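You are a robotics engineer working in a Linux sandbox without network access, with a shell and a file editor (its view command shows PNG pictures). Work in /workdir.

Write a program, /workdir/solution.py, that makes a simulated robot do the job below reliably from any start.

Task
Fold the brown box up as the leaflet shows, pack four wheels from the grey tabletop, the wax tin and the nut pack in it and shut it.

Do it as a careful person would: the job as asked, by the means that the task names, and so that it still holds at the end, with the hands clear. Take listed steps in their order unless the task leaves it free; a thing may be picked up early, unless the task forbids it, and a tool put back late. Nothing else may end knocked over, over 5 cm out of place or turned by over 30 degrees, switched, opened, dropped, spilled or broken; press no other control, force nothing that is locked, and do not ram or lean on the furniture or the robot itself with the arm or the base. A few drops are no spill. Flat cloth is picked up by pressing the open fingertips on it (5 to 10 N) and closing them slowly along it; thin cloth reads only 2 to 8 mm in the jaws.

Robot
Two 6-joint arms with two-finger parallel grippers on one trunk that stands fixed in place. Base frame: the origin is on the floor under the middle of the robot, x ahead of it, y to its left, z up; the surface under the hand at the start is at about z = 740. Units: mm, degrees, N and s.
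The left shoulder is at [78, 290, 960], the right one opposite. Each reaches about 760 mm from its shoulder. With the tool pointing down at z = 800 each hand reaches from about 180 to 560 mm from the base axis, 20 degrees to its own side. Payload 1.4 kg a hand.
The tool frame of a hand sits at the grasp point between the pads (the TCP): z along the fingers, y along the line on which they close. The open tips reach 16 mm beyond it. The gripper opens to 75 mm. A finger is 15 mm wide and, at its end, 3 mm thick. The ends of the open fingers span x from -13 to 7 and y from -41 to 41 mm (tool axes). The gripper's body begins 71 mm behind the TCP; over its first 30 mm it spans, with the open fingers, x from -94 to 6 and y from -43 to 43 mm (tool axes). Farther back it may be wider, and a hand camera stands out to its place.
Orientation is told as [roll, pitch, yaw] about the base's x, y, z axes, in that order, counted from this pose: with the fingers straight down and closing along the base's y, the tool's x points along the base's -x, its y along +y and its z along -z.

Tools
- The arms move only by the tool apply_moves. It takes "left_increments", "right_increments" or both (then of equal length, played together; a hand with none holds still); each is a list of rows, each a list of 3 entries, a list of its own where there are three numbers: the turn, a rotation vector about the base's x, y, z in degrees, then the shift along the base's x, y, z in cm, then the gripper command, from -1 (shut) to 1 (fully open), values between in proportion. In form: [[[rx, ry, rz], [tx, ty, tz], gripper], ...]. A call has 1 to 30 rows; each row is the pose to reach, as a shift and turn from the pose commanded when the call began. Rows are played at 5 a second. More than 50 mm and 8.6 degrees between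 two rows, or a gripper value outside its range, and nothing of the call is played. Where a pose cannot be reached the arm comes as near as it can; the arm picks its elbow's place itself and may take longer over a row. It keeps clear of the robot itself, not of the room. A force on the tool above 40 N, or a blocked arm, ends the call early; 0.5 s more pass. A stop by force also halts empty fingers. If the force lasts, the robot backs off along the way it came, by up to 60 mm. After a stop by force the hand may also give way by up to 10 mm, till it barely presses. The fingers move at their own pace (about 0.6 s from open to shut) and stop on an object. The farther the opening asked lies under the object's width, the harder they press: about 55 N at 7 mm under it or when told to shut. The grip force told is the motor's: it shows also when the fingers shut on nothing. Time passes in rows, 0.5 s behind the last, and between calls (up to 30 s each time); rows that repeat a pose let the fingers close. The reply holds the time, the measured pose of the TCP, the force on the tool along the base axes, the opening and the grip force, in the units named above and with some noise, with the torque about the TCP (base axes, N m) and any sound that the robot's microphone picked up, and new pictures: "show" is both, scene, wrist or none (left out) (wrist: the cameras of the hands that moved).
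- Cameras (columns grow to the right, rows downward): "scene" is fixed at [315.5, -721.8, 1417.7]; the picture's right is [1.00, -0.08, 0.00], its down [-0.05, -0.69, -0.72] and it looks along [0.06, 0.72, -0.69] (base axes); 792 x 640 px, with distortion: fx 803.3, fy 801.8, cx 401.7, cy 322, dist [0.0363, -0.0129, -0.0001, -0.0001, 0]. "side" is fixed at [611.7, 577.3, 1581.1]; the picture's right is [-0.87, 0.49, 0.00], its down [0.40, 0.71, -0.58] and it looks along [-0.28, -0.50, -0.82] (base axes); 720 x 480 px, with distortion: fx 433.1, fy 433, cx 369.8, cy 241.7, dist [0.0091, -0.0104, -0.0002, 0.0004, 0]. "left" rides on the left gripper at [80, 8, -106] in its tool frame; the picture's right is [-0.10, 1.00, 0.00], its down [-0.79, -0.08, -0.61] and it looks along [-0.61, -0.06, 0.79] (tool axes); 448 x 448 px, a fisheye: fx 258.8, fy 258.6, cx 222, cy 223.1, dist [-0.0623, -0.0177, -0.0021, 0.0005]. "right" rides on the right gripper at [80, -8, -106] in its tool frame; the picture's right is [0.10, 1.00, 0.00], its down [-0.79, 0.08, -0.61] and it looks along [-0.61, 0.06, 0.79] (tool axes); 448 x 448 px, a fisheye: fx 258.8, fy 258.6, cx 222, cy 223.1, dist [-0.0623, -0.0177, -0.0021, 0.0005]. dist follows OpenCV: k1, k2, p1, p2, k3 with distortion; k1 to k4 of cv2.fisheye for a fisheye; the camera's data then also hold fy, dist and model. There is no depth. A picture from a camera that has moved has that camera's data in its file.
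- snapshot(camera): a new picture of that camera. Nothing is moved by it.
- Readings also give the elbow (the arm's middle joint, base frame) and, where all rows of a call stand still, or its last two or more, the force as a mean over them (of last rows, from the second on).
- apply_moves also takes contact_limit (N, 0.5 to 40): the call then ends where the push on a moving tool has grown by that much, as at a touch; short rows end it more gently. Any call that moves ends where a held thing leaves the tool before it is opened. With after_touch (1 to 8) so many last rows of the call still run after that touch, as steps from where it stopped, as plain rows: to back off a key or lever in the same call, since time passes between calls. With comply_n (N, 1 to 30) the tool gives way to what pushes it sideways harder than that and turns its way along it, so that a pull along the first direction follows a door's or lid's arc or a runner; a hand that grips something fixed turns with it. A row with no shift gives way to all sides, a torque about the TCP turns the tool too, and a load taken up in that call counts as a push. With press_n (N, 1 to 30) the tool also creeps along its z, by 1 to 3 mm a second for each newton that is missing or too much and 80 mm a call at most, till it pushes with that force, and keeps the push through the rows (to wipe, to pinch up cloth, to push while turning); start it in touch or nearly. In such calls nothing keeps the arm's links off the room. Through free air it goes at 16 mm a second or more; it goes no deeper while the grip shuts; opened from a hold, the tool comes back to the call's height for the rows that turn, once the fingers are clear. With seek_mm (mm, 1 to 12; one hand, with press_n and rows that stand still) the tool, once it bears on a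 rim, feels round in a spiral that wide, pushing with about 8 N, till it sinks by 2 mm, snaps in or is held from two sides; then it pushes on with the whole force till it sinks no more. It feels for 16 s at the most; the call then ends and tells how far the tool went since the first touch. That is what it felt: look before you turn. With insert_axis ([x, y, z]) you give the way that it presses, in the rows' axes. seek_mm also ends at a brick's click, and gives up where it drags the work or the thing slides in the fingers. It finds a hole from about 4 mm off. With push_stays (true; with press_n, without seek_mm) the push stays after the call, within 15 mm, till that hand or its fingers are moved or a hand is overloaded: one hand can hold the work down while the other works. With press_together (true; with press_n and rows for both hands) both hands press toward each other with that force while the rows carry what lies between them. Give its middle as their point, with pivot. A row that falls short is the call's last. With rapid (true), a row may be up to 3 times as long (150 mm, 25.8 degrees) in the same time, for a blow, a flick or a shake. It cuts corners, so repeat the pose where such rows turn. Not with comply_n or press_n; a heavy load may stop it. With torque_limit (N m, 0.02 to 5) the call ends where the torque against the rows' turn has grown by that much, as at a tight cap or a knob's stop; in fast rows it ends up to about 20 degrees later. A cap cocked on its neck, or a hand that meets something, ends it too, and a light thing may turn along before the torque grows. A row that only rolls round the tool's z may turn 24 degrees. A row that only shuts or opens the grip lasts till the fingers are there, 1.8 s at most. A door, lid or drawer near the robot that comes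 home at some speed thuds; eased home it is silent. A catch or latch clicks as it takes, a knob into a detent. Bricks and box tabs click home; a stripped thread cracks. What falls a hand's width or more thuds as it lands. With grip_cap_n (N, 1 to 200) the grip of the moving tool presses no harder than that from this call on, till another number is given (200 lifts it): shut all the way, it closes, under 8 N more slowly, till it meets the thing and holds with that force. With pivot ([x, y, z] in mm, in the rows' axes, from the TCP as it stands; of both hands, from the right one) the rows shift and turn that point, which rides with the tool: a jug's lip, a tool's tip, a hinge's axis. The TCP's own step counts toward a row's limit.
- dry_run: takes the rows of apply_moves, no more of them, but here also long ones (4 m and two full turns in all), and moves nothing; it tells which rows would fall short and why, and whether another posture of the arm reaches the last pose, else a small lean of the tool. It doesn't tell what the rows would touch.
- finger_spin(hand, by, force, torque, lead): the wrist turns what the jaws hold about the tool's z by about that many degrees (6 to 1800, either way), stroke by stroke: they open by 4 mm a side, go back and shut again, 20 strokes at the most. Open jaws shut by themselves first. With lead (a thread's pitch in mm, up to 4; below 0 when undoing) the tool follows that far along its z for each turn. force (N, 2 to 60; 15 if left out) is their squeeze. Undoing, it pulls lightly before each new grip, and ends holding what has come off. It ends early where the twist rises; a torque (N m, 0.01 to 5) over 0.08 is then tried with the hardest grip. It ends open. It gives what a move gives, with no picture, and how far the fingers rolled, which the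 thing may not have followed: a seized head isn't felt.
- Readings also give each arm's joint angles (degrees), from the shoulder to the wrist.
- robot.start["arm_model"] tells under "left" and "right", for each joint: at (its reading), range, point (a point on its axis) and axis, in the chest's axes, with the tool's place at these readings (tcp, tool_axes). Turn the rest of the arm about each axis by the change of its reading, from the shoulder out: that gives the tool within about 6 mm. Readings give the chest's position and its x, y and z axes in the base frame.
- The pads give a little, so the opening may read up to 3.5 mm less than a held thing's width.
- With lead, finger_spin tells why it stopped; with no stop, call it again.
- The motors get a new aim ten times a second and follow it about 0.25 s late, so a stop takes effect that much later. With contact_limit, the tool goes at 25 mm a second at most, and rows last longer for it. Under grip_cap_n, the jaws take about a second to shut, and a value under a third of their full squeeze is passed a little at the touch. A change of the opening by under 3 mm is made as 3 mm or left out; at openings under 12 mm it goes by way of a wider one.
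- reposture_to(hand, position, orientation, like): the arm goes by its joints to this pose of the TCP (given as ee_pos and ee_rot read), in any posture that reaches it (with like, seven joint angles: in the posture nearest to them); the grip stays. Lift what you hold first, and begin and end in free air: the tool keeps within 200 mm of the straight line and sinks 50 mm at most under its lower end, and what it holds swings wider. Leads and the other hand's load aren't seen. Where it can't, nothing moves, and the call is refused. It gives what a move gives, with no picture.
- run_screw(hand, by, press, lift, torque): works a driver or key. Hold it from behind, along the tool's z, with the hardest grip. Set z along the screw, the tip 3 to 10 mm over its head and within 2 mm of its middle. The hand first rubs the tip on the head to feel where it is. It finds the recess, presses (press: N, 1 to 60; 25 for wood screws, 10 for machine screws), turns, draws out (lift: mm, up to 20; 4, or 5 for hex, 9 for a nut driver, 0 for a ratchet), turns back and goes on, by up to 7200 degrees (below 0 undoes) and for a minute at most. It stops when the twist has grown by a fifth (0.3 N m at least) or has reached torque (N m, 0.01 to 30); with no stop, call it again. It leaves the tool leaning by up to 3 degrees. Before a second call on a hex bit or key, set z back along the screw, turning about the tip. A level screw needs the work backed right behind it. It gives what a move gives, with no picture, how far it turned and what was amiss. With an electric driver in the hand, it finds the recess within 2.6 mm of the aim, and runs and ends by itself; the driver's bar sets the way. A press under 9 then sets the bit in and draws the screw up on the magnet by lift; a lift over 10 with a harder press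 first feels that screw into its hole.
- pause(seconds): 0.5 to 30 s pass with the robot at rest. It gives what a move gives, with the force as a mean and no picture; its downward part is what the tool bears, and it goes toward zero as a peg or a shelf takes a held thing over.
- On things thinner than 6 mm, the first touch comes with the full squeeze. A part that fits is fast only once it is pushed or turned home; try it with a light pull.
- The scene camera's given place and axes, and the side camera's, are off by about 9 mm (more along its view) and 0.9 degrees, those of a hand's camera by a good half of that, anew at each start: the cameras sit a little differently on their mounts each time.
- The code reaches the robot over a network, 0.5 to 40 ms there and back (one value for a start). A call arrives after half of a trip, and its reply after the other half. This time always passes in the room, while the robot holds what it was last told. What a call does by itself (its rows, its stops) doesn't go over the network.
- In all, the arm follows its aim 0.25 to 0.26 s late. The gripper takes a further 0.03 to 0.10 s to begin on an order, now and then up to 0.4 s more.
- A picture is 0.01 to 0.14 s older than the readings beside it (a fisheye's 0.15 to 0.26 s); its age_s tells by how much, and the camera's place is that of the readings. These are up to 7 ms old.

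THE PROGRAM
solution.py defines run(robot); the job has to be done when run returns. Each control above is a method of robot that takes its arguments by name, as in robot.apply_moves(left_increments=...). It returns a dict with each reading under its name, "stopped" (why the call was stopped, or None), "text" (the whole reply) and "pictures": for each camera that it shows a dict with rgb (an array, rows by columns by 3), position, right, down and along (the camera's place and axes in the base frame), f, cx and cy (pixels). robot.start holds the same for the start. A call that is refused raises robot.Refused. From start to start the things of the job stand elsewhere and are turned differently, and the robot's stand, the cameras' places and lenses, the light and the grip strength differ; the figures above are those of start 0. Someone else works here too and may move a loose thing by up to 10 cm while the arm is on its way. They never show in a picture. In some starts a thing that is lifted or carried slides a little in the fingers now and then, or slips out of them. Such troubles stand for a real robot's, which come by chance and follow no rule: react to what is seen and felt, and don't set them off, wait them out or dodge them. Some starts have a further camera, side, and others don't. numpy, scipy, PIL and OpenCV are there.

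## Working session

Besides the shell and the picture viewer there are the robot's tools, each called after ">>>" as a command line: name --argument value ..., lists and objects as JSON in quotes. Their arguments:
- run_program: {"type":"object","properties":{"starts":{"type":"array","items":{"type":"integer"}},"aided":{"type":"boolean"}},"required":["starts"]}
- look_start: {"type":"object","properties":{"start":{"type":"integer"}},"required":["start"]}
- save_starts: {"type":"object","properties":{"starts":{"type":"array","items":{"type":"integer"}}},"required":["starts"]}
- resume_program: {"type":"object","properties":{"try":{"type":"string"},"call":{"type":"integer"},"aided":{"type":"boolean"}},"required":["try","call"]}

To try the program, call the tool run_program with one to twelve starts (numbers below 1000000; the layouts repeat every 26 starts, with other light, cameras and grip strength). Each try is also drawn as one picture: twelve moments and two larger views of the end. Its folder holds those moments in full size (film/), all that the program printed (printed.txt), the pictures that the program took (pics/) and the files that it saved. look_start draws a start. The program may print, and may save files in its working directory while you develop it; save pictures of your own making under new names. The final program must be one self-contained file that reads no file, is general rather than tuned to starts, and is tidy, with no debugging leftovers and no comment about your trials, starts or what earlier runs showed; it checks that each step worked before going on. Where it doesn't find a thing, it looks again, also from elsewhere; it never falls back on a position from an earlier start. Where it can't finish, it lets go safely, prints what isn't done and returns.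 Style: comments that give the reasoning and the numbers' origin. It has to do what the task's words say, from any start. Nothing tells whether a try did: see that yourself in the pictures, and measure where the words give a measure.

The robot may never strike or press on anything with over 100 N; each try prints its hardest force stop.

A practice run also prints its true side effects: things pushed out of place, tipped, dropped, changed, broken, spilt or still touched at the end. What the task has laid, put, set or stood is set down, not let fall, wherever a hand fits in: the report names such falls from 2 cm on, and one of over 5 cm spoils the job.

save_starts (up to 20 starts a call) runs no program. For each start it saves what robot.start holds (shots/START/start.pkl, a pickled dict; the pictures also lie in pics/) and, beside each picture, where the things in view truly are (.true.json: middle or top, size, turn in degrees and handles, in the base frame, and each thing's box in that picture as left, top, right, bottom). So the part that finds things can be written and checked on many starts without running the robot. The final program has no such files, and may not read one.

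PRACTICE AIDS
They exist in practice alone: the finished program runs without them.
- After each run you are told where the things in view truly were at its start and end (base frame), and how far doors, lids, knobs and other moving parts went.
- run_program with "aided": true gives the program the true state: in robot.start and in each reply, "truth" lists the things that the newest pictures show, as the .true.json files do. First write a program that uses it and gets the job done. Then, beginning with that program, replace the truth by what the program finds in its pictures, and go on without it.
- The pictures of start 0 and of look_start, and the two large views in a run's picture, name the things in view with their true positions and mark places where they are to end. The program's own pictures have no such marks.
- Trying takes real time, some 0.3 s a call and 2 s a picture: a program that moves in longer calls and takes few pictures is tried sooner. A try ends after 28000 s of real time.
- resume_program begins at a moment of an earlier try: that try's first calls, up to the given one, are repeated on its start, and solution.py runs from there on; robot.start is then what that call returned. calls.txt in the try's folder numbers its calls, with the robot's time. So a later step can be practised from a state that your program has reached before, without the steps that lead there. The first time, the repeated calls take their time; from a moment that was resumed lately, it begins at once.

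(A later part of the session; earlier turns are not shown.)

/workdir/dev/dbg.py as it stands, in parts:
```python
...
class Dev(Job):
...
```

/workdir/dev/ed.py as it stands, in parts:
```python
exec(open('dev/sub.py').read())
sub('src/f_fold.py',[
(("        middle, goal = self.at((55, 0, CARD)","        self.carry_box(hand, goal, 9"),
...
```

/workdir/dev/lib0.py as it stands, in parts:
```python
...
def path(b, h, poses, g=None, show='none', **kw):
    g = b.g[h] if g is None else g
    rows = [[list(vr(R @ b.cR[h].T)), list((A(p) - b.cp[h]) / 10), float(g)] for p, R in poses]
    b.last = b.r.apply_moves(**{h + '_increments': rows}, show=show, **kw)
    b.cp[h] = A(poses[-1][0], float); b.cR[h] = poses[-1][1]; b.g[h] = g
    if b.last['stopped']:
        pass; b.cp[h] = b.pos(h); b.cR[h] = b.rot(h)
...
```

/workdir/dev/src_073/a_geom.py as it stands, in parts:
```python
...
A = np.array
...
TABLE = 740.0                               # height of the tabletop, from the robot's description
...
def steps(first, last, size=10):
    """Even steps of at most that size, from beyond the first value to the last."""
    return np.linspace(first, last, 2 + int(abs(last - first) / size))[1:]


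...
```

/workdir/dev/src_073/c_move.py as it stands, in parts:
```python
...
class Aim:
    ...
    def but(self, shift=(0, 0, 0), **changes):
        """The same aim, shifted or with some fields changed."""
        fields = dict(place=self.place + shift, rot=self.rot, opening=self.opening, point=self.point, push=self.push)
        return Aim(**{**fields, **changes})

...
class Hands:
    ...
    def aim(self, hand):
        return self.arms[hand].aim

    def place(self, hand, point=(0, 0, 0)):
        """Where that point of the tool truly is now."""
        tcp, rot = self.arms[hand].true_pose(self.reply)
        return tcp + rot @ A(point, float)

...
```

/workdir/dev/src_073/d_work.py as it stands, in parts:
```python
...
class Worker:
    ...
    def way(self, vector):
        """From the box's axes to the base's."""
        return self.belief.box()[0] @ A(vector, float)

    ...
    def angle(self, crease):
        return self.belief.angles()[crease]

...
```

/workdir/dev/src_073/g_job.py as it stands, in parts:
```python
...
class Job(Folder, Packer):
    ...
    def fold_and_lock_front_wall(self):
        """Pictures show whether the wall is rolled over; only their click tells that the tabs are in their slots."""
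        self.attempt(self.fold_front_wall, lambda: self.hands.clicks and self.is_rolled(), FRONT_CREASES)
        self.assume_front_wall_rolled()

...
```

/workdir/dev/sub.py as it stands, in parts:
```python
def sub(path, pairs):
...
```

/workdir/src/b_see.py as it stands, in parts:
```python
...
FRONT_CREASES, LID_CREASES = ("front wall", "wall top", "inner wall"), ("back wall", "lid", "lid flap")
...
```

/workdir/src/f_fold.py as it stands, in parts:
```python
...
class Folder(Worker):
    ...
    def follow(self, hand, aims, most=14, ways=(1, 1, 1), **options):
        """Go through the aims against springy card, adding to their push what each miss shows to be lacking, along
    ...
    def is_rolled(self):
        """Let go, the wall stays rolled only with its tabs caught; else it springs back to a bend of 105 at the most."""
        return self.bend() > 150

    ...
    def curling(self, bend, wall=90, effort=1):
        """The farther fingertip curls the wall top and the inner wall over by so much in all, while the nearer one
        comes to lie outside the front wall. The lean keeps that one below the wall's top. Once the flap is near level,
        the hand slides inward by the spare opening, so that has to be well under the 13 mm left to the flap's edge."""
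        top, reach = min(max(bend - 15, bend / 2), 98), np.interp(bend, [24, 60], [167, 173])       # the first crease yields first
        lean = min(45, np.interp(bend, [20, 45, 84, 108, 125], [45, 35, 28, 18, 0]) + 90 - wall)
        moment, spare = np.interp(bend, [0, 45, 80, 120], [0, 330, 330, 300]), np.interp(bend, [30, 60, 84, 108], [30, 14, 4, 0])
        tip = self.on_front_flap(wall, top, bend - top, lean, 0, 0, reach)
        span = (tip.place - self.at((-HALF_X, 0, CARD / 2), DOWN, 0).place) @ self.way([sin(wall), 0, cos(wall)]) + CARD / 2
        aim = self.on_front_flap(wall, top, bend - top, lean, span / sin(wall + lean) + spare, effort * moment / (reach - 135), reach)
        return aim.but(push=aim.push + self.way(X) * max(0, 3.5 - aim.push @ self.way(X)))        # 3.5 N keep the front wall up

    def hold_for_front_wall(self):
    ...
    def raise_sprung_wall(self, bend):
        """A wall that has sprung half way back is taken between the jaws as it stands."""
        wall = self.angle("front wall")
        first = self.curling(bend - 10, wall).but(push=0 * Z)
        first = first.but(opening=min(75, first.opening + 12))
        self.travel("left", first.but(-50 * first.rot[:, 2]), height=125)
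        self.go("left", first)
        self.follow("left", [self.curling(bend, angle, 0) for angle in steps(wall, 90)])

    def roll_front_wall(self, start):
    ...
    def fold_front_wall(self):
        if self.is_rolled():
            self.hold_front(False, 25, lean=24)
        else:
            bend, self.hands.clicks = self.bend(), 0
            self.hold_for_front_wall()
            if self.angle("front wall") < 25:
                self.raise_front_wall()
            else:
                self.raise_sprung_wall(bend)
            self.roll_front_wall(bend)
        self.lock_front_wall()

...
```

```bash
cd /workdir; cat > /tmp/e.py <<'EOF'
import sys; sys.path.insert(0,'dev')
from sub import sub
sub('src/f_fold.py',[
('''        return aim.but(push=aim.push + self.way(X) * max(0, 3.5 - aim.push @ self.way(X)))        # 3.5 N keep the front wall up
''','''        keep = np.interp(wall, [50, 90], [0, 3.5])          # N that keep the front wall from springing back
        return aim.but(push=aim.push + self.way(X) * max(0, keep - aim.push @ self.way(X)))
'''),
('''        """A wall that has sprung half way back is taken between the jaws as it stands."""
        wall = self.angle("front wall")
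''','''        """A wall that has sprung half way back is taken between the jaws as it stands. Until it is level, its flap
        gives by some 15 degrees under the push, and the fingertip has to go with it. Returns the bend at the end."""
        wall, given = self.angle("front wall"), max(bend, min(bend + 15, 85))
'''),
('''        self.follow("left", [self.curling(bend, angle, 0) for angle in steps(wall, 90)])
''','''        self.follow("left", [self.curling(np.interp(angle, [wall, 90], [bend, given]), angle, 0) for angle in steps(wall, 90)], most=8)
        return given
'''),
('''                self.raise_sprung_wall(bend)
''','''                bend = self.raise_sprung_wall(bend)
'''),
])
sub('src/g_job.py',[
('''lambda: self.hands.clicks and self.is_rolled(), FRONT_CREASES)''','''lambda: self.hands.clicks and self.is_rolled(), FRONT_CREASES, tries=7)'''),
])
EOF
python3 /tmp/e.py; cat > dev/set077.py <<'EOF'
Dev.trace=1; TRACE={"roll_front_wall":2,"raise_sprung_wall":2}; STOP=7
def FAULT(s,f,paths):
    x=[t for t in s.r.start['truth'] if t['name']=='brown box'][0]['centre'][0]
    k=int(np.argmin(np.abs(A([312,385,359,318,355,453,374,399,301])-x)))
    if 'left' not in paths: return False
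    a=paths['left'][0]
    if k in (0,5,8): return f.f_code.co_name=='lock_front_wall'
    if f.f_code.co_name!='roll_front_wall': return False
    return [0, a.opening==36, a.opening==36, a.opening==24, a.place[2]<TABLE+46, 0, a.opening==17, a.place[2]<TABLE+55,0][k]
EOF
./mk.sh dev/set077.py
```

```text
(no output)
```

>>> run_program --starts '[2002,3004,2011,2020,3009,3012,3013,3010,3006]' --aided true

```text
start 2002: the program ran to its end; ended at 656 s after 331 calls; force stops 0; side effects: none; picture: runs/077_start2002/film.png
truly, at the start (base frame, mm): brown box middle [312.0, -48.0, 741.0], turned -90.0 degrees; wheel middle [309.0, 181.0, 754.0], turned -95.0 degrees; brown box inside top [314.0, -48.0, 743.0], turned -90.0 degrees; wheel middle [390.0, 189.0, 754.0], turned -74.0 degrees; wheel middle [267.0, 294.0, 754.0], turned -56.0 degrees; wheel middle [378.0, 306.0, 754.0], turned -37.0 degrees; wax tin middle [333.0, -263.0, 753.0], turned 174.0 degrees; nut pack middle [447.0, -338.0, 751.0], turned -146.0 degrees; brown box front wall middle [206.0, -47.0, 741.0], turned to -0.0 degrees (shut 90.0, open 0.0); brown box left side middle [313.0, 88.0, 741.0], turned to 0.0 degrees (shut 90.0, open 0.0); brown box wall top middle [178.0, -47.0, 741.0], turned to -0.0 degrees (shut 90.0, open 0.0); brown box left front ear middle [205.0, 89.0, 741.0], turned to -0.0 degrees (shut 90.0, open 0.0); brown box inner wall middle [151.0, -47.0, 741.0], turned to -0.0 degrees (shut 90.0, open 0.0); brown box right side middle [312.0, -184.0, 741.0], turned to 0.0 degrees (shut 90.0, open 0.0); brown box right front ear middle [205.0, -183.0, 741.0], turned to -0.0 degrees (shut 90.0, open 0.0); brown box left back ear middle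 [418.0, 88.0, 741.0], turned to 0.0 degrees (shut 90.0, open 0.0)
truly, at the end (base frame, mm): brown box middle [436.0, -69.0, 742.0], turned -140.0 degrees; wheel middle [457.0, 239.0, 754.0], turned -63.0 degrees; brown box inside top [437.0, -70.0, 743.0], turned -140.0 degrees; wheel middle [318.0, 378.0, 754.0], turned -23.0 degrees; wheel middle [267.0, 294.0, 754.0], turned -56.0 degrees; wheel middle [378.0, 306.0, 754.0], turned -37.0 degrees; wax tin middle [341.0, -410.0, 753.0], turned 142.0 degrees; nut pack middle [439.0, -407.0, 751.0], turned -106.0 degrees; brown box right back ear middle [416.0, -222.0, 766.0], turned to -2.2 degrees (shut 90.0, open 0.0); brown box right lid wing middle [473.0, -311.0, 742.0], turned to 1.1 degrees (shut 90.0, open 0.0); brown box wall top middle [386.0, -8.0, 790.0], turned to 92.1 degrees (shut 90.0, open 0.0); brown box front wall middle [384.0, -6.0, 766.0], turned to 89.4 degrees (shut 90.0, open 0.0); brown box right side middle [349.0, -140.0, 766.0], turned to 89.5 degrees (shut 90.0, open 0.0); brown box inner wall middle [388.0, -11.0, 766.0], turned to 87.1 degrees (shut 90.0, open 0.0); brown box left side middle [522.0, 2.0, 766.0], turned to 89.5 degrees (shut 90.0, open 0.0); brown box back wall middle [503.0, -151.0, 742.0], turned to -0.0 degrees (shut 90.0, open 0.0)
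truly, parts that move: brown box front wall turns from 90 (shut) to 0 (open) degrees: -0 at the start, -0 to 91.4 on the way, 89.4 at the end; brown box left side turns from 90 (shut) to 0 (open) degrees: 0 at the start, 0 to 138.8 on the way, 89.5 at the end; brown box wall top turns from 90 (shut) to 0 (open) degrees: -0 at the start, -0 to 96.3 on the way, 92.1 at the end; brown box left front ear turns from 90 (shut) to 0 (open) degrees: -0 at the start, -6.4 to 157.4 on the way, 89.6 at the end; brown box inner wall turns from 90 (shut) to 0 (open) degrees: -0 at the start, -0 to 111.3 on the way, 87.1 at the end; brown box right side turns from 90 (shut) to 0 (open) degrees: 0 at the start, 0 to 140.8 on the way, 89.5 at the end; brown box right front ear turns from 90 (shut) to 0 (open) degrees: -0 at the start, -10 to 156.9 on the way, 89.6 at the end; brown box left back ear turns from 90 (shut) to 0 (open) degrees: 0 at the start, -6.5 to 1.2 on the way, -0.8 at the end
trying again, since PROVOKED
ALL DONE 655.7

start 3004: the program ran to its end; ended at 655 s after 320 calls; force stops 0; side effects: none; picture: runs/077_start3004/film.png
truly, at the start (base frame, mm): brown box middle [385.0, -47.0, 741.0], turned -87.0 degrees; wheel middle [429.0, 190.0, 754.0], turned -25.0 degrees; brown box inside top [387.0, -47.0, 743.0], turned -87.0 degrees; wheel middle [419.0, 325.0, 754.0], turned -67.0 degrees; wheel middle [323.0, 283.0, 754.0], turned -86.0 degrees; wheel middle [254.0, 176.0, 754.0], turned -104.0 degrees; wax tin middle [265.0, -263.0, 753.0], turned -103.0 degrees; nut pack middle [306.0, -368.0, 751.0], turned -23.0 degrees; brown box right front ear middle [285.0, -189.0, 741.0], turned to -0.0 degrees (shut 90.0, open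 0.0); brown box front wall middle [279.0, -53.0, 741.0], turned to -0.0 degrees (shut 90.0, open 0.0); brown box wall top middle [251.0, -55.0, 741.0], turned to -0.0 degrees (shut 90.0, open 0.0); brown box left side middle [377.0, 89.0, 741.0], turned to 0.0 degrees (shut 90.0, open 0.0); brown box right side middle [393.0, -183.0, 741.0], turned to 0.0 degrees (shut 90.0, open 0.0); brown box inner wall middle [224.0, -56.0, 741.0], turned to -0.0 degrees (shut 90.0, open 0.0); brown box left front ear middle [270.0, 82.0, 741.0], turned to -0.0 degrees (shut 90.0, open 0.0); brown box left back ear middle [483.0, 94.0, 741.0], turned to 0.0 degrees (shut 90.0, open 0.0)
truly, at the end (base frame, mm): brown box middle [421.0, -64.0, 742.0], turned -140.0 degrees; wheel middle [275.0, 367.0, 754.0], turned 25.0 degrees; brown box inside top [422.0, -66.0, 743.0], turned -140.0 degrees; wheel middle [435.0, 243.0, 754.0], turned -81.0 degrees; wheel middle [323.0, 283.0, 754.0], turned -86.0 degrees; wax tin middle [410.0, -402.0, 753.0], turned 171.0 degrees; nut pack middle [328.0, -461.0, 751.0], turned -121.0 degrees; wheel middle [419.0, 325.0, 754.0], turned -67.0 degrees; brown box right back ear middle [402.0, -218.0, 766.0], turned to -2.3 degrees (shut 90.0, open 0.0); brown box right lid wing middle [459.0, -307.0, 742.0], turned to 1.0 degrees (shut 90.0, open 0.0); brown box wall top middle [371.0, -4.0, 790.0], turned to 93.9 degrees (shut 90.0, open 0.0); brown box right side middle [335.0, -136.0, 766.0], turned to 89.7 degrees (shut 90.0, open 0.0); brown box front wall middle [369.0, -1.0, 766.0], turned to 89.4 degrees (shut 90.0, open 0.0); brown box inner wall middle [374.0, -7.0, 766.0], turned to 85.3 degrees (shut 90.0, open 0.0); brown box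 left side middle [507.0, 7.0, 766.0], turned to 89.7 degrees (shut 90.0, open 0.0); brown box back wall middle [489.0, -146.0, 742.0], turned to -0.0 degrees (shut 90.0, open 0.0)
truly, parts that move: brown box right front ear turns from 90 (shut) to 0 (open) degrees: -0 at the start, -10.3 to 156.2 on the way, 89.7 at the end; brown box front wall turns from 90 (shut) to 0 (open) degrees: -0 at the start, -0 to 91.4 on the way, 89.4 at the end; brown box wall top turns from 90 (shut) to 0 (open) degrees: -0 at the start, -0 to 93.9 on the way, 93.9 at the end; brown box left side turns from 90 (shut) to 0 (open) degrees: 0 at the start, 0 to 138.8 on the way, 89.7 at the end; brown box right side turns from 90 (shut) to 0 (open) degrees: 0 at the start, 0 to 140.9 on the way, 89.7 at the end; brown box inner wall turns from 90 (shut) to 0 (open) degrees: -0 at the start, -0 to 110.4 on the way, 85.3 at the end; brown box left front ear turns from 90 (shut) to 0 (open) degrees: -0 at the start, -6.5 to 156.9 on the way, 89.7 at the end; brown box left back ear turns from 90 (shut) to 0 (open) degrees: 0 at the start, -6.6 to 1.3 on the way, -0.9 at the end
trying again, since the wheel is not between the jaws
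trying again, since PROVOKED
ALL DONE 654.6

start 2011: the program ran to its end; ended at 653 s after 328 calls; force stops 0; side effects: none; picture: runs/077_start2011/film.png
truly, at the start (base frame, mm): brown box middle [359.0, -108.0, 741.0], turned -114.0 degrees; wheel middle [587.0, 22.0, 754.0], turned -83.0 degrees; brown box inside top [361.0, -109.0, 743.0], turned -114.0 degrees; wheel middle [390.0, 258.0, 754.0], turned -83.0 degrees; wheel middle [395.0, 110.0, 754.0], turned -98.0 degrees; wheel middle [506.0, 192.0, 754.0], turned -45.0 degrees; wax tin middle [314.0, -350.0, 753.0], turned 40.0 degrees; nut pack middle [491.0, -391.0, 751.0], turned 65.0 degrees; brown box left front ear middle [317.0, 60.0, 741.0], turned to -0.0 degrees (shut 90.0, open 0.0); brown box right side middle [303.0, -232.0, 741.0], turned to 0.0 degrees (shut 90.0, open 0.0); brown box right back ear middle [400.0, -276.0, 741.0], turned to 0.0 degrees (shut 90.0, open 0.0); brown box left side middle [415.0, 16.0, 741.0], turned to 0.0 degrees (shut 90.0, open 0.0); brown box back wall middle [456.0, -152.0, 741.0], turned to -0.0 degrees (shut 90.0, open 0.0); brown box right front ear middle [205.0, -188.0, 741.0], turned to -0.0 degrees (shut 90.0, open 0.0); brown box front wall middle [262.0, -65.0, 741.0], turned to -0.0 degrees (shut 90.0, open 0.0); brown box wall top middle [237.0, -53.0, 741.0], turned to -0.0 degrees (shut 90.0, open 0.0)
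truly, at the end (base frame, mm): brown box middle [442.0, -64.0, 742.0], turned -140.0 degrees; wheel middle [294.0, 240.0, 754.0], turned -127.0 degrees; brown box inside top [443.0, -65.0, 743.0], turned -140.0 degrees; wheel middle [412.0, 364.0, 754.0], turned -46.0 degrees; wheel middle [309.0, 342.0, 754.0], turned -41.0 degrees; wheel middle [390.0, 258.0, 754.0], turned -83.0 degrees; wax tin middle [348.0, -403.0, 753.0], turned 58.0 degrees; nut pack middle [448.0, -401.0, 751.0], turned 75.0 degrees; brown box right back ear middle [424.0, -217.0, 766.0], turned to -1.0 degrees (shut 90.0, open 0.0); brown box right lid wing middle [481.0, -306.0, 742.0], turned to 1.1 degrees (shut 90.0, open 0.0); brown box wall top middle [391.0, -4.0, 790.0], turned to 92.6 degrees (shut 90.0, open 0.0); brown box front wall middle [389.0, -1.0, 766.0], turned to 89.4 degrees (shut 90.0, open 0.0); brown box right side middle [356.0, -136.0, 766.0], turned to 89.6 degrees (shut 90.0, open 0.0); brown box inner wall middle [393.0, -7.0, 766.0], turned to 86.6 degrees (shut 90.0, open 0.0); brown box left side middle [527.0, 8.0, 766.0], turned to 89.6 degrees (shut 90.0, open 0.0); brown box back wall middle [510.0, -145.0, 742.0], turned to -0.0 degrees (shut 90.0, open 0.0)
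truly, parts that move: brown box left front ear turns from 90 (shut) to 0 (open) degrees: -0 at the start, -5.4 to 155.6 on the way, 89.7 at the end; brown box right side turns from 90 (shut) to 0 (open) degrees: 0 at the start, 0 to 140.4 on the way, 89.6 at the end; brown box right back ear turns from 90 (shut) to 0 (open) degrees: 0 at the start, -11.2 to 52.7 on the way, -1 at the end; brown box left side turns from 90 (shut) to 0 (open) degrees: 0 at the start, 0 to 138.2 on the way, 89.6 at the end; brown box back wall turns from 90 (shut) to 0 (open) degrees: -0 at the start, -0.5 to 3.9 on the way, -0 at the end; brown box right front ear turns from 90 (shut) to 0 (open) degrees: -0 at the start, -9.1 to 158 on the way, 89.7 at the end; brown box front wall turns from 90 (shut) to 0 (open) degrees: -0 at the start, -0 to 91.4 on the way, 89.4 at the end; brown box wall top turns from 90 (shut) to 0 (open) degrees: -0 at the start, -0 to 92.6 on the way, 92.6 at the end
trying again, since PROVOKED
ALL DONE 653.5

start 2020: the program ran to its end; ended at 627 s after 311 calls; force stops 0; side effects: none; picture: runs/077_start2020/film.png
truly, at the start (base frame, mm): brown box middle [318.0, -8.0, 741.0], turned -89.0 degrees; wheel middle [461.0, 366.0, 754.0], turned -66.0 degrees; brown box inside top [320.0, -8.0, 743.0], turned -89.0 degrees; wheel middle [317.0, 309.0, 754.0], turned -54.0 degrees; wheel middle [265.0, 203.0, 754.0], turned -77.0 degrees; wheel middle [468.0, 241.0, 754.0], turned -55.0 degrees; wax tin middle [308.0, -276.0, 753.0], turned 166.0 degrees; nut pack middle [397.0, -317.0, 751.0], turned 1.0 degrees; brown box left side middle [315.0, 129.0, 741.0], turned to 0.0 degrees (shut 90.0, open 0.0); brown box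 front wall middle [212.0, -10.0, 741.0], turned to -0.0 degrees (shut 90.0, open 0.0); brown box left back ear middle [420.0, 131.0, 741.0], turned to 0.0 degrees (shut 90.0, open 0.0); brown box right side middle [321.0, -144.0, 741.0], turned to 0.0 degrees (shut 90.0, open 0.0); brown box right front ear middle [214.0, -146.0, 741.0], turned to -0.0 degrees (shut 90.0, open 0.0); brown box wall top middle [184.0, -11.0, 741.0], turned to -0.0 degrees (shut 90.0, open 0.0); brown box inner wall middle [156.0, -11.0, 741.0], turned to -0.0 degrees (shut 90.0, open 0.0); brown box left front ear middle [207.0, 126.0, 741.0], turned to -0.0 degrees (shut 90.0, open 0.0)
truly, at the end (base frame, mm): brown box middle [426.0, -55.0, 742.0], turned -138.0 degrees; wheel middle [272.0, 410.0, 754.0], turned 46.0 degrees; brown box inside top [427.0, -56.0, 743.0], turned -138.0 degrees; wheel middle [317.0, 309.0, 754.0], turned -54.0 degrees; wheel middle [468.0, 241.0, 754.0], turned -55.0 degrees; wax tin middle [343.0, -452.0, 753.0], turned 94.0 degrees; nut pack middle [399.0, -388.0, 751.0], turned 73.0 degrees; wheel middle [461.0, 366.0, 754.0], turned -66.0 degrees; brown box right back ear middle [413.0, -209.0, 766.0], turned to -0.3 degrees (shut 90.0, open 0.0); brown box right lid wing middle [473.0, -296.0, 742.0], turned to 1.3 degrees (shut 90.0, open 0.0); brown box wall top middle [374.0, 3.0, 790.0], turned to 93.6 degrees (shut 90.0, open 0.0); brown box front wall middle [372.0, 6.0, 766.0], turned to 89.4 degrees (shut 90.0, open 0.0); brown box right side middle [343.0, -130.0, 766.0], turned to 89.7 degrees (shut 90.0, open 0.0); brown box inner wall middle [377.0, 0.0, 766.0], turned to 85.5 degrees (shut 90.0, open 0.0); brown box left side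 middle [510.0, 19.0, 766.0], turned to 89.7 degrees (shut 90.0, open 0.0); brown box back wall middle [497.0, -134.0, 742.0], turned to -0.0 degrees (shut 90.0, open 0.0)
truly, parts that move: brown box left side turns from 90 (shut) to 0 (open) degrees: 0 at the start, 0 to 138.1 on the way, 89.7 at the end; brown box front wall turns from 90 (shut) to 0 (open) degrees: -0 at the start, -0 to 91.4 on the way, 89.4 at the end; brown box left back ear turns from 90 (shut) to 0 (open) degrees: 0 at the start, -5.4 to 0.8 on the way, -1 at the end; brown box right side turns from 90 (shut) to 0 (open) degrees: 0 at the start, 0 to 139.9 on the way, 89.7 at the end; brown box right front ear turns from 90 (shut) to 0 (open) degrees: -0 at the start, -8 to 156.7 on the way, 89.6 at the end; brown box wall top turns from 90 (shut) to 0 (open) degrees: -0 at the start, -0 to 93.6 on the way, 93.6 at the end; brown box inner wall turns from 90 (shut) to 0 (open) degrees: -0 at the start, -0 to 110.4 on the way, 85.5 at the end; brown box left front ear turns from 90 (shut) to 0 (open) degrees: -0 at the start, -5.3 to 156.4 on the way, 89.6 at the end
trying again, since PROVOKED
ALL DONE 627.1

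start 3009: the program ran to its end; ended at 571 s after 283 calls; force stops 0; side effects: none; picture: runs/077_start3009/film.png
truly, at the start (base frame, mm): brown box middle [355.0, 39.0, 741.0], turned -84.0 degrees; wheel middle [410.0, 240.0, 754.0], turned -90.0 degrees; brown box inside top [357.0, 40.0, 743.0], turned -84.0 degrees; wheel middle [515.0, 245.0, 754.0], turned -56.0 degrees; wheel middle [451.0, 399.0, 754.0], turned -44.0 degrees; wheel middle [323.0, 308.0, 754.0], turned -81.0 degrees; wax tin middle [368.0, -288.0, 753.0], turned 16.0 degrees; nut pack middle [428.0, -179.0, 751.0], turned 158.0 degrees; brown box front wall middle [249.0, 28.0, 741.0], turned to -0.0 degrees (shut 90.0, open 0.0); brown box right front ear middle [263.0, -108.0, 741.0], turned to -0.0 degrees (shut 90.0, open 0.0); brown box wall top middle [222.0, 25.0, 741.0], turned to -0.0 degrees (shut 90.0, open 0.0); brown box left side middle [340.0, 175.0, 741.0], turned to 0.0 degrees (shut 90.0, open 0.0); brown box inner wall middle [194.0, 22.0, 741.0], turned to -0.0 degrees (shut 90.0, open 0.0); brown box right side middle [370.0, -96.0, 741.0], turned to 0.0 degrees (shut 90.0, open 0.0); brown box left front ear middle [233.0, 163.0, 741.0], turned to -0.0 degrees (shut 90.0, open 0.0); brown box left back ear middle [445.0, 186.0, 741.0], turned to 0.0 degrees (shut 90.0, open 0.0)
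truly, at the end (base frame, mm): brown box middle [447.0, -74.0, 741.0], turned -141.0 degrees; wheel middle [410.0, 240.0, 754.0], turned -90.0 degrees; brown box inside top [448.0, -75.0, 743.0], turned -141.0 degrees; wheel middle [515.0, 245.0, 754.0], turned -56.0 degrees; wheel middle [451.0, 399.0, 754.0], turned -44.0 degrees; wheel middle [323.0, 308.0, 754.0], turned -81.0 degrees; wax tin middle [373.0, -409.0, 753.0], turned -4.0 degrees; nut pack middle [450.0, -462.0, 751.0], turned -114.0 degrees; brown box right back ear middle [424.0, -227.0, 766.0], turned to -2.4 degrees (shut 90.0, open 0.0); brown box right lid wing middle [479.0, -317.0, 742.0], turned to 1.1 degrees (shut 90.0, open 0.0); brown box wall top middle [398.0, -12.0, 791.0], turned to 90.4 degrees (shut 90.0, open 0.0); brown box right side middle [359.0, -143.0, 766.0], turned to 89.3 degrees (shut 90.0, open 0.0); brown box front wall middle [396.0, -10.0, 766.0], turned to 89.4 degrees (shut 90.0, open 0.0); brown box inner wall middle [400.0, -15.0, 766.0], turned to 88.8 degrees (shut 90.0, open 0.0); brown box left side middle [534.0, -4.0, 766.0], turned to 89.3 degrees (shut 90.0, open 0.0); brown box back wall middle [513.0, -157.0, 742.0], turned to 0.0 degrees (shut 90.0, open 0.0)
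truly, parts that move: brown box front wall turns from 90 (shut) to 0 (open) degrees: -0 at the start, -0 to 91.5 on the way, 89.4 at the end; brown box right front ear turns from 90 (shut) to 0 (open) degrees: -0 at the start, -9.9 to 156.6 on the way, 89.6 at the end; brown box wall top turns from 90 (shut) to 0 (open) degrees: -0 at the start, -0 to 94.5 on the way, 90.4 at the end; brown box left side turns from 90 (shut) to 0 (open) degrees: 0 at the start, 0 to 138.2 on the way, 89.3 at the end; brown box inner wall turns from 90 (shut) to 0 (open) degrees: -0 at the start, -0 to 111.8 on the way, 88.8 at the end; brown box right side turns from 90 (shut) to 0 (open) degrees: 0 at the start, 0 to 140.8 on the way, 89.3 at the end; brown box left front ear turns from 90 (shut) to 0 (open) degrees: -0 at the start, -5.5 to 156.7 on the way, 89.6 at the end; brown box left back ear turns from 90 (shut) to 0 (open) degrees: 0 at the start, -5.7 to 1.1 on the way, -0.9 at the end
trying again, since PROVOKED
ALL DONE 571.4

start 3012: the program ran to its end; ended at 794 s after 403 calls; force stops 0; side effects: none; picture: runs/077_start3012/film.png
truly, at the start (base frame, mm): brown box middle [453.0, -149.0, 741.0], turned -103.0 degrees; wheel middle [530.0, 73.0, 754.0], turned -78.0 degrees; brown box inside top [455.0, -150.0, 743.0], turned -103.0 degrees; wheel middle [442.0, 207.0, 754.0], turned -79.0 degrees; wheel middle [530.0, 217.0, 754.0], turned -47.0 degrees; wheel middle [358.0, 82.0, 754.0], turned -89.0 degrees; wax tin middle [348.0, -372.0, 753.0], turned -42.0 degrees; nut pack middle [426.0, -410.0, 751.0], turned 62.0 degrees; brown box right side middle [422.0, -282.0, 741.0], turned to 0.0 degrees (shut 90.0, open 0.0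); brown box right front ear middle [318.0, -258.0, 741.0], turned to -0.0 degrees (shut 90.0, open 0.0); brown box front wall middle [349.0, -125.0, 741.0], turned to -0.0 degrees (shut 90.0, open 0.0); brown box wall top middle [322.0, -119.0, 741.0], turned to -0.0 degrees (shut 90.0, open 0.0); brown box right back ear middle [526.0, -305.0, 741.0], turned to 0.0 degrees (shut 90.0, open 0.0); brown box inner wall middle [296.0, -113.0, 741.0], turned to -0.0 degrees (shut 90.0, open 0.0); brown box back wall middle [557.0, -173.0, 741.0], turned to -0.0 degrees (shut 90.0, open 0.0); brown box left side middle [484.0, -17.0, 741.0], turned to 0.0 degrees (shut 90.0, open 0.0)
truly, at the end (base frame, mm): brown box middle [447.0, -70.0, 742.0], turned -141.0 degrees; wheel middle [344.0, 237.0, 754.0], turned -62.0 degrees; brown box inside top [448.0, -72.0, 743.0], turned -141.0 degrees; wheel middle [445.0, 256.0, 754.0], turned -76.0 degrees; wheel middle [404.0, 337.0, 754.0], turned -21.0 degrees; wheel middle [303.0, 314.0, 754.0], turned -111.0 degrees; wax tin middle [350.0, -469.0, 753.0], turned -64.0 degrees; nut pack middle [426.0, -410.0, 751.0], turned 62.0 degrees; brown box right back ear middle [426.0, -224.0, 766.0], turned to -2.5 degrees (shut 90.0, open 0.0); brown box right lid wing middle [482.0, -313.0, 742.0], turned to 1.0 degrees (shut 90.0, open 0.0); brown box wall top middle [397.0, -9.0, 791.0], turned to 89.0 degrees (shut 90.0, open 0.0); brown box front wall middle [395.0, -7.0, 766.0], turned to 89.4 degrees (shut 90.0, open 0.0); brown box right side middle [360.0, -141.0, 766.0], turned to 89.2 degrees (shut 90.0, open 0.0); brown box inner wall middle [400.0, -12.0, 767.0], turned to 90.2 degrees (shut 90.0, open 0.0); brown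 box left side middle [534.0, 0.0, 766.0], turned to 89.2 degrees (shut 90.0, open 0.0); brown box back wall middle [514.0, -153.0, 742.0], turned to -0.0 degrees (shut 90.0, open 0.0)
truly, parts that move: brown box right side turns from 90 (shut) to 0 (open) degrees: 0 at the start, 0 to 141.8 on the way, 89.2 at the end; brown box right front ear turns from 90 (shut) to 0 (open) degrees: -0 at the start, -12.2 to 158 on the way, 89.9 at the end; brown box front wall turns from 90 (shut) to 0 (open) degrees: -0 at the start, -0 to 91.3 on the way, 89.4 at the end; brown box wall top turns from 90 (shut) to 0 (open) degrees: -0 at the start, -3.1 to 89.6 on the way, 89 at the end; brown box right back ear turns from 90 (shut) to 0 (open) degrees: 0 at the start, -14.5 to 50 on the way, -2.5 at the end; brown box inner wall turns from 90 (shut) to 0 (open) degrees: -0 at the start, -0 to 121.5 on the way, 90.2 at the end; brown box back wall turns from 90 (shut) to 0 (open) degrees: -0 at the start, -1.5 to 4.1 on the way, -0 at the end; brown box left side turns from 90 (shut) to 0 (open) degrees: 0 at the start, 0 to 138.7 on the way, 89.2 at the end
trying again, since PROVOKED
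trying again, since the left hand does not hold the front wall
ALL DONE 793.9

start 3013: the program ran to its end; ended at 654 s after 317 calls; force stops 0; side effects: none; picture: runs/077_start3013/film.png
truly, at the start (base frame, mm): brown box middle [374.0, 26.0, 741.0], turned -122.0 degrees; wheel middle [519.0, 330.0, 754.0], turned -25.0 degrees; brown box inside top [375.0, 25.0, 743.0], turned -122.0 degrees; wheel middle [426.0, 321.0, 754.0], turned -97.0 degrees; wheel middle [491.0, 233.0, 754.0], turned -74.0 degrees; wheel middle [410.0, 240.0, 754.0], turned -90.0 degrees; wax tin middle [595.0, -299.0, 753.0], turned -30.0 degrees; nut pack middle [447.0, -372.0, 751.0], turned 153.0 degrees; brown box left front ear middle [355.0, 199.0, 741.0], turned to -0.0 degrees (shut 90.0, open 0.0); brown box wall top middle [260.0, 98.0, 741.0], turned to -0.0 degrees (shut 90.0, open 0.0); brown box inner wall middle [237.0, 112.0, 741.0], turned to -0.0 degrees (shut 90.0, open 0.0); brown box left side middle [446.0, 141.0, 741.0], turned to 0.0 degrees (shut 90.0, open 0.0); brown box front wall middle [284.0, 83.0, 741.0], turned to -0.0 degrees (shut 90.0, open 0.0); brown box left back ear middle [536.0, 85.0, 741.0], turned to 0.0 degrees (shut 90.0, open 0.0); brown box right back ear middle [391.0, -145.0, 741.0], turned to 0.0 degrees (shut 90.0, open 0.0); brown box right lid wing middle [485.0, -193.0, 741.0], turned to 0.0 degrees (shut 90.0, open 0.0)
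truly, at the end (base frame, mm): brown box middle [447.0, -72.0, 742.0], turned -141.0 degrees; wheel middle [369.0, 398.0, 754.0], turned -17.0 degrees; brown box inside top [448.0, -73.0, 743.0], turned -141.0 degrees; wheel middle [426.0, 321.0, 754.0], turned -97.0 degrees; wheel middle [491.0, 233.0, 754.0], turned -74.0 degrees; wheel middle [410.0, 240.0, 754.0], turned -90.0 degrees; wax tin middle [448.0, -467.0, 753.0], turned -55.0 degrees; nut pack middle [367.0, -405.0, 751.0], turned -111.0 degrees; brown box right back ear middle [426.0, -225.0, 766.0], turned to -2.4 degrees (shut 90.0, open 0.0); brown box right lid wing middle [482.0, -314.0, 742.0], turned to 1.1 degrees (shut 90.0, open 0.0); brown box wall top middle [398.0, -11.0, 791.0], turned to 89.8 degrees (shut 90.0, open 0.0); brown box right side middle [360.0, -142.0, 766.0], turned to 89.2 degrees (shut 90.0, open 0.0); brown box front wall middle [396.0, -8.0, 766.0], turned to 89.4 degrees (shut 90.0, open 0.0); brown box inner wall middle [400.0, -14.0, 766.0], turned to 89.3 degrees (shut 90.0, open 0.0); brown box left side middle [534.0, -1.0, 766.0], turned to 89.2 degrees (shut 90.0, open 0.0); brown box back wall middle [514.0, -154.0, 742.0], turned to -0.0 degrees (shut 90.0, open 0.0)
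truly, parts that move: brown box left front ear turns from 90 (shut) to 0 (open) degrees: -0 at the start, -5.2 to 156.4 on the way, 89.6 at the end; brown box wall top turns from 90 (shut) to 0 (open) degrees: -0 at the start, -0 to 91.4 on the way, 89.8 at the end; brown box inner wall turns from 90 (shut) to 0 (open) degrees: -0 at the start, -0 to 110.9 on the way, 89.3 at the end; brown box left side turns from 90 (shut) to 0 (open) degrees: 0 at the start, 0 to 138.1 on the way, 89.2 at the end; brown box front wall turns from 90 (shut) to 0 (open) degrees: -0 at the start, -0 to 91.3 on the way, 89.4 at the end; brown box left back ear turns from 90 (shut) to 0 (open) degrees: 0 at the start, -5.4 to 1.3 on the way, -0.9 at the end; brown box right back ear turns from 90 (shut) to 0 (open) degrees: 0 at the start, -13.2 to 46.9 on the way, -2.4 at the end; brown box right lid wing turns from 90 (shut) to 0 (open) degrees: 0 at the start, 0 to 1.3 on the way, 1.1 at the end
trying again, since PROVOKED
ALL DONE 654.4

start 3010: the program ran to its end; ended at 650 s after 323 calls; force stops 0; side effects: none; picture: runs/077_start3010/film.png
truly, at the start (base frame, mm): brown box middle [399.0, -23.0, 741.0], turned -107.0 degrees; wheel middle [542.0, 283.0, 754.0], turned -27.0 degrees; brown box inside top [401.0, -23.0, 743.0], turned -107.0 degrees; wheel middle [550.0, 170.0, 754.0], turned -78.0 degrees; wheel middle [374.0, 299.0, 754.0], turned -40.0 degrees; wheel middle [442.0, 192.0, 754.0], turned -123.0 degrees; wax tin middle [620.0, -297.0, 753.0], turned -27.0 degrees; nut pack middle [481.0, -293.0, 751.0], turned 40.0 degrees; brown box left front ear middle [336.0, 139.0, 741.0], turned to -0.0 degrees (shut 90.0, open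 0.0); brown box left side middle [438.0, 108.0, 741.0], turned to 0.0 degrees (shut 90.0, open 0.0); brown box right front ear middle [257.0, -122.0, 741.0], turned to -0.0 degrees (shut 90.0, open 0.0); brown box front wall middle [297.0, 8.0, 741.0], turned to -0.0 degrees (shut 90.0, open 0.0); brown box wall top middle [271.0, 16.0, 741.0], turned to -0.0 degrees (shut 90.0, open 0.0); brown box inner wall middle [244.0, 24.0, 741.0], turned to -0.0 degrees (shut 90.0, open 0.0); brown box right side middle [360.0, -153.0, 741.0], turned to 0.0 degrees (shut 90.0, open 0.0); brown box left back ear middle [540.0, 77.0, 741.0], turned to 0.0 degrees (shut 90.0, open 0.0)
truly, at the end (base frame, mm): brown box middle [442.0, -58.0, 742.0], turned -139.0 degrees; wheel middle [454.0, 246.0, 754.0], turned -112.0 degrees; brown box inside top [443.0, -60.0, 743.0], turned -139.0 degrees; wheel middle [409.0, 385.0, 754.0], turned -75.0 degrees; wheel middle [308.0, 366.0, 754.0], turned 22.0 degrees; wheel middle [374.0, 299.0, 754.0], turned -40.0 degrees; wax tin middle [433.0, -473.0, 753.0], turned -56.0 degrees; nut pack middle [448.0, -388.0, 751.0], turned 73.0 degrees; brown box right back ear middle [426.0, -211.0, 766.0], turned to 0.3 degrees (shut 90.0, open 0.0); brown box right lid wing middle [483.0, -300.0, 742.0], turned to 1.1 degrees (shut 90.0, open 0.0); brown box wall top middle [390.0, 1.0, 790.0], turned to 92.9 degrees (shut 90.0, open 0.0); brown box right side middle [357.0, -131.0, 766.0], turned to 89.6 degrees (shut 90.0, open 0.0); brown box front wall middle [388.0, 4.0, 766.0], turned to 89.4 degrees (shut 90.0, open 0.0); brown box inner wall middle [393.0, -2.0, 766.0], turned to 86.2 degrees (shut 90.0, open 0.0); brown box left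 side middle [526.0, 14.0, 766.0], turned to 89.6 degrees (shut 90.0, open 0.0); brown box back wall middle [511.0, -139.0, 742.0], turned to -0.0 degrees (shut 90.0, open 0.0)
truly, parts that move: brown box left front ear turns from 90 (shut) to 0 (open) degrees: -0 at the start, -6.8 to 155.6 on the way, 89.6 at the end; brown box left side turns from 90 (shut) to 0 (open) degrees: 0 at the start, 0 to 139 on the way, 89.6 at the end; brown box right front ear turns from 90 (shut) to 0 (open) degrees: -0 at the start, -7.7 to 156.4 on the way, 89.6 at the end; brown box front wall turns from 90 (shut) to 0 (open) degrees: -0 at the start, -0 to 91.4 on the way, 89.4 at the end; brown box wall top turns from 90 (shut) to 0 (open) degrees: -0 at the start, -0 to 94.3 on the way, 92.9 at the end; brown box inner wall turns from 90 (shut) to 0 (open) degrees: -0 at the start, -0 to 110.2 on the way, 86.2 at the end; brown box right side turns from 90 (shut) to 0 (open) degrees: 0 at the start, 0 to 139.7 on the way, 89.6 at the end; brown box left back ear turns from 90 (shut) to 0 (open) degrees: 0 at the start, -6.8 to 1.1 on the way, -0.9 at the end
trying again, since a move was stopped: stopped in row 12 (right hand): the held thing left the tool; the commanded pose is now the measured one
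trying again, since PROVOKED
ALL DONE 649.9

start 3006: the program ran to its end; ended at 773 s after 400 calls; force stops 0; side effects: none; picture: runs/077_start3006/film.png
truly, at the start (base frame, mm): brown box middle [301.0, -27.0, 741.0], turned -106.0 degrees; wheel middle [355.0, 201.0, 754.0], turned -101.0 degrees; brown box inside top [303.0, -27.0, 743.0], turned -106.0 degrees; wheel middle [463.0, 333.0, 754.0], turned -37.0 degrees; wheel middle [458.0, 186.0, 754.0], turned -50.0 degrees; wheel middle [347.0, 301.0, 754.0], turned -54.0 degrees; wax tin middle [410.0, -340.0, 753.0], turned -79.0 degrees; nut pack middle [493.0, -322.0, 751.0], turned -51.0 degrees; brown box left side middle [340.0, 104.0, 741.0], turned to 0.0 degrees (shut 90.0, open 0.0); brown box left front ear middle [237.0, 134.0, 741.0], turned to -0.0 degrees (shut 90.0, open 0.0); brown box back wall middle [403.0, -57.0, 741.0], turned to -0.0 degrees (shut 90.0, open 0.0); brown box right side middle [262.0, -157.0, 741.0], turned to 0.0 degrees (shut 90.0, open 0.0); brown box right back ear middle [364.0, -187.0, 741.0], turned to 0.0 degrees (shut 90.0, open 0.0); brown box left back ear middle [441.0, 74.0, 741.0], turned to 0.0 degrees (shut 90.0, open 0.0); brown box front wall middle [199.0, 3.0, 741.0], turned to -0.0 degrees (shut 90.0, open 0.0); brown box right front ear middle [159.0, -127.0, 741.0], turned to -0.0 degrees (shut 90.0, open 0.0)
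truly, at the end (base frame, mm): brown box middle [443.0, -71.0, 742.0], turned -141.0 degrees; wheel middle [365.0, 396.0, 754.0], turned -61.0 degrees; brown box inside top [444.0, -73.0, 743.0], turned -141.0 degrees; wheel middle [460.0, 235.0, 754.0], turned -38.0 degrees; wheel middle [347.0, 301.0, 754.0], turned -54.0 degrees; wax tin middle [404.0, -409.0, 753.0], turned -87.0 degrees; nut pack middle [444.0, -489.0, 751.0], turned -117.0 degrees; wheel middle [463.0, 333.0, 754.0], turned -37.0 degrees; brown box right back ear middle [422.0, -225.0, 766.0], turned to -2.3 degrees (shut 90.0, open 0.0); brown box right lid wing middle [477.0, -314.0, 742.0], turned to 1.1 degrees (shut 90.0, open 0.0); brown box wall top middle [393.0, -10.0, 791.0], turned to 89.9 degrees (shut 90.0, open 0.0); brown box left front ear middle [458.0, 41.0, 766.0], turned to 89.6 degrees (shut 90.0, open 0.0); brown box front wall middle [391.0, -8.0, 766.0], turned to 89.4 degrees (shut 90.0, open 0.0); brown box inner wall middle [396.0, -13.0, 766.0], turned to 89.3 degrees (shut 90.0, open 0.0); brown box right side middle [356.0, -142.0, 766.0], turned to 89.3 degrees (shut 90.0, open 0.0); brown box left side middle [530.0, -1.0, 766.0], turned to 89.2 degrees (shut 90.0, open 0.0)
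truly, parts that move: brown box left side turns from 90 (shut) to 0 (open) degrees: 0 at the start, 0 to 137.5 on the way, 89.2 at the end; brown box left front ear turns from 90 (shut) to 0 (open) degrees: -0 at the start, -4.4 to 156.8 on the way, 89.6 at the end; brown box back wall turns from 90 (shut) to 0 (open) degrees: -0 at the start, -0.5 to 4.2 on the way, -0 at the end; brown box right side turns from 90 (shut) to 0 (open) degrees: 0 at the start, 0 to 141.2 on the way, 89.3 at the end; brown box right back ear turns from 90 (shut) to 0 (open) degrees: 0 at the start, -13 to 47 on the way, -2.3 at the end; brown box left back ear turns from 90 (shut) to 0 (open) degrees: 0 at the start, -4.5 to 1.2 on the way, -0.9 at the end; brown box front wall turns from 90 (shut) to 0 (open) degrees: -0 at the start, -0 to 91.4 on the way, 89.4 at the end; brown box right front ear turns from 90 (shut) to 0 (open) degrees: -0 at the start, -10.8 to 157.5 on the way, 89.6 at the end
trying again, since PROVOKED
trying again, since the left hand does not hold the front wall
ALL DONE 773.3
```

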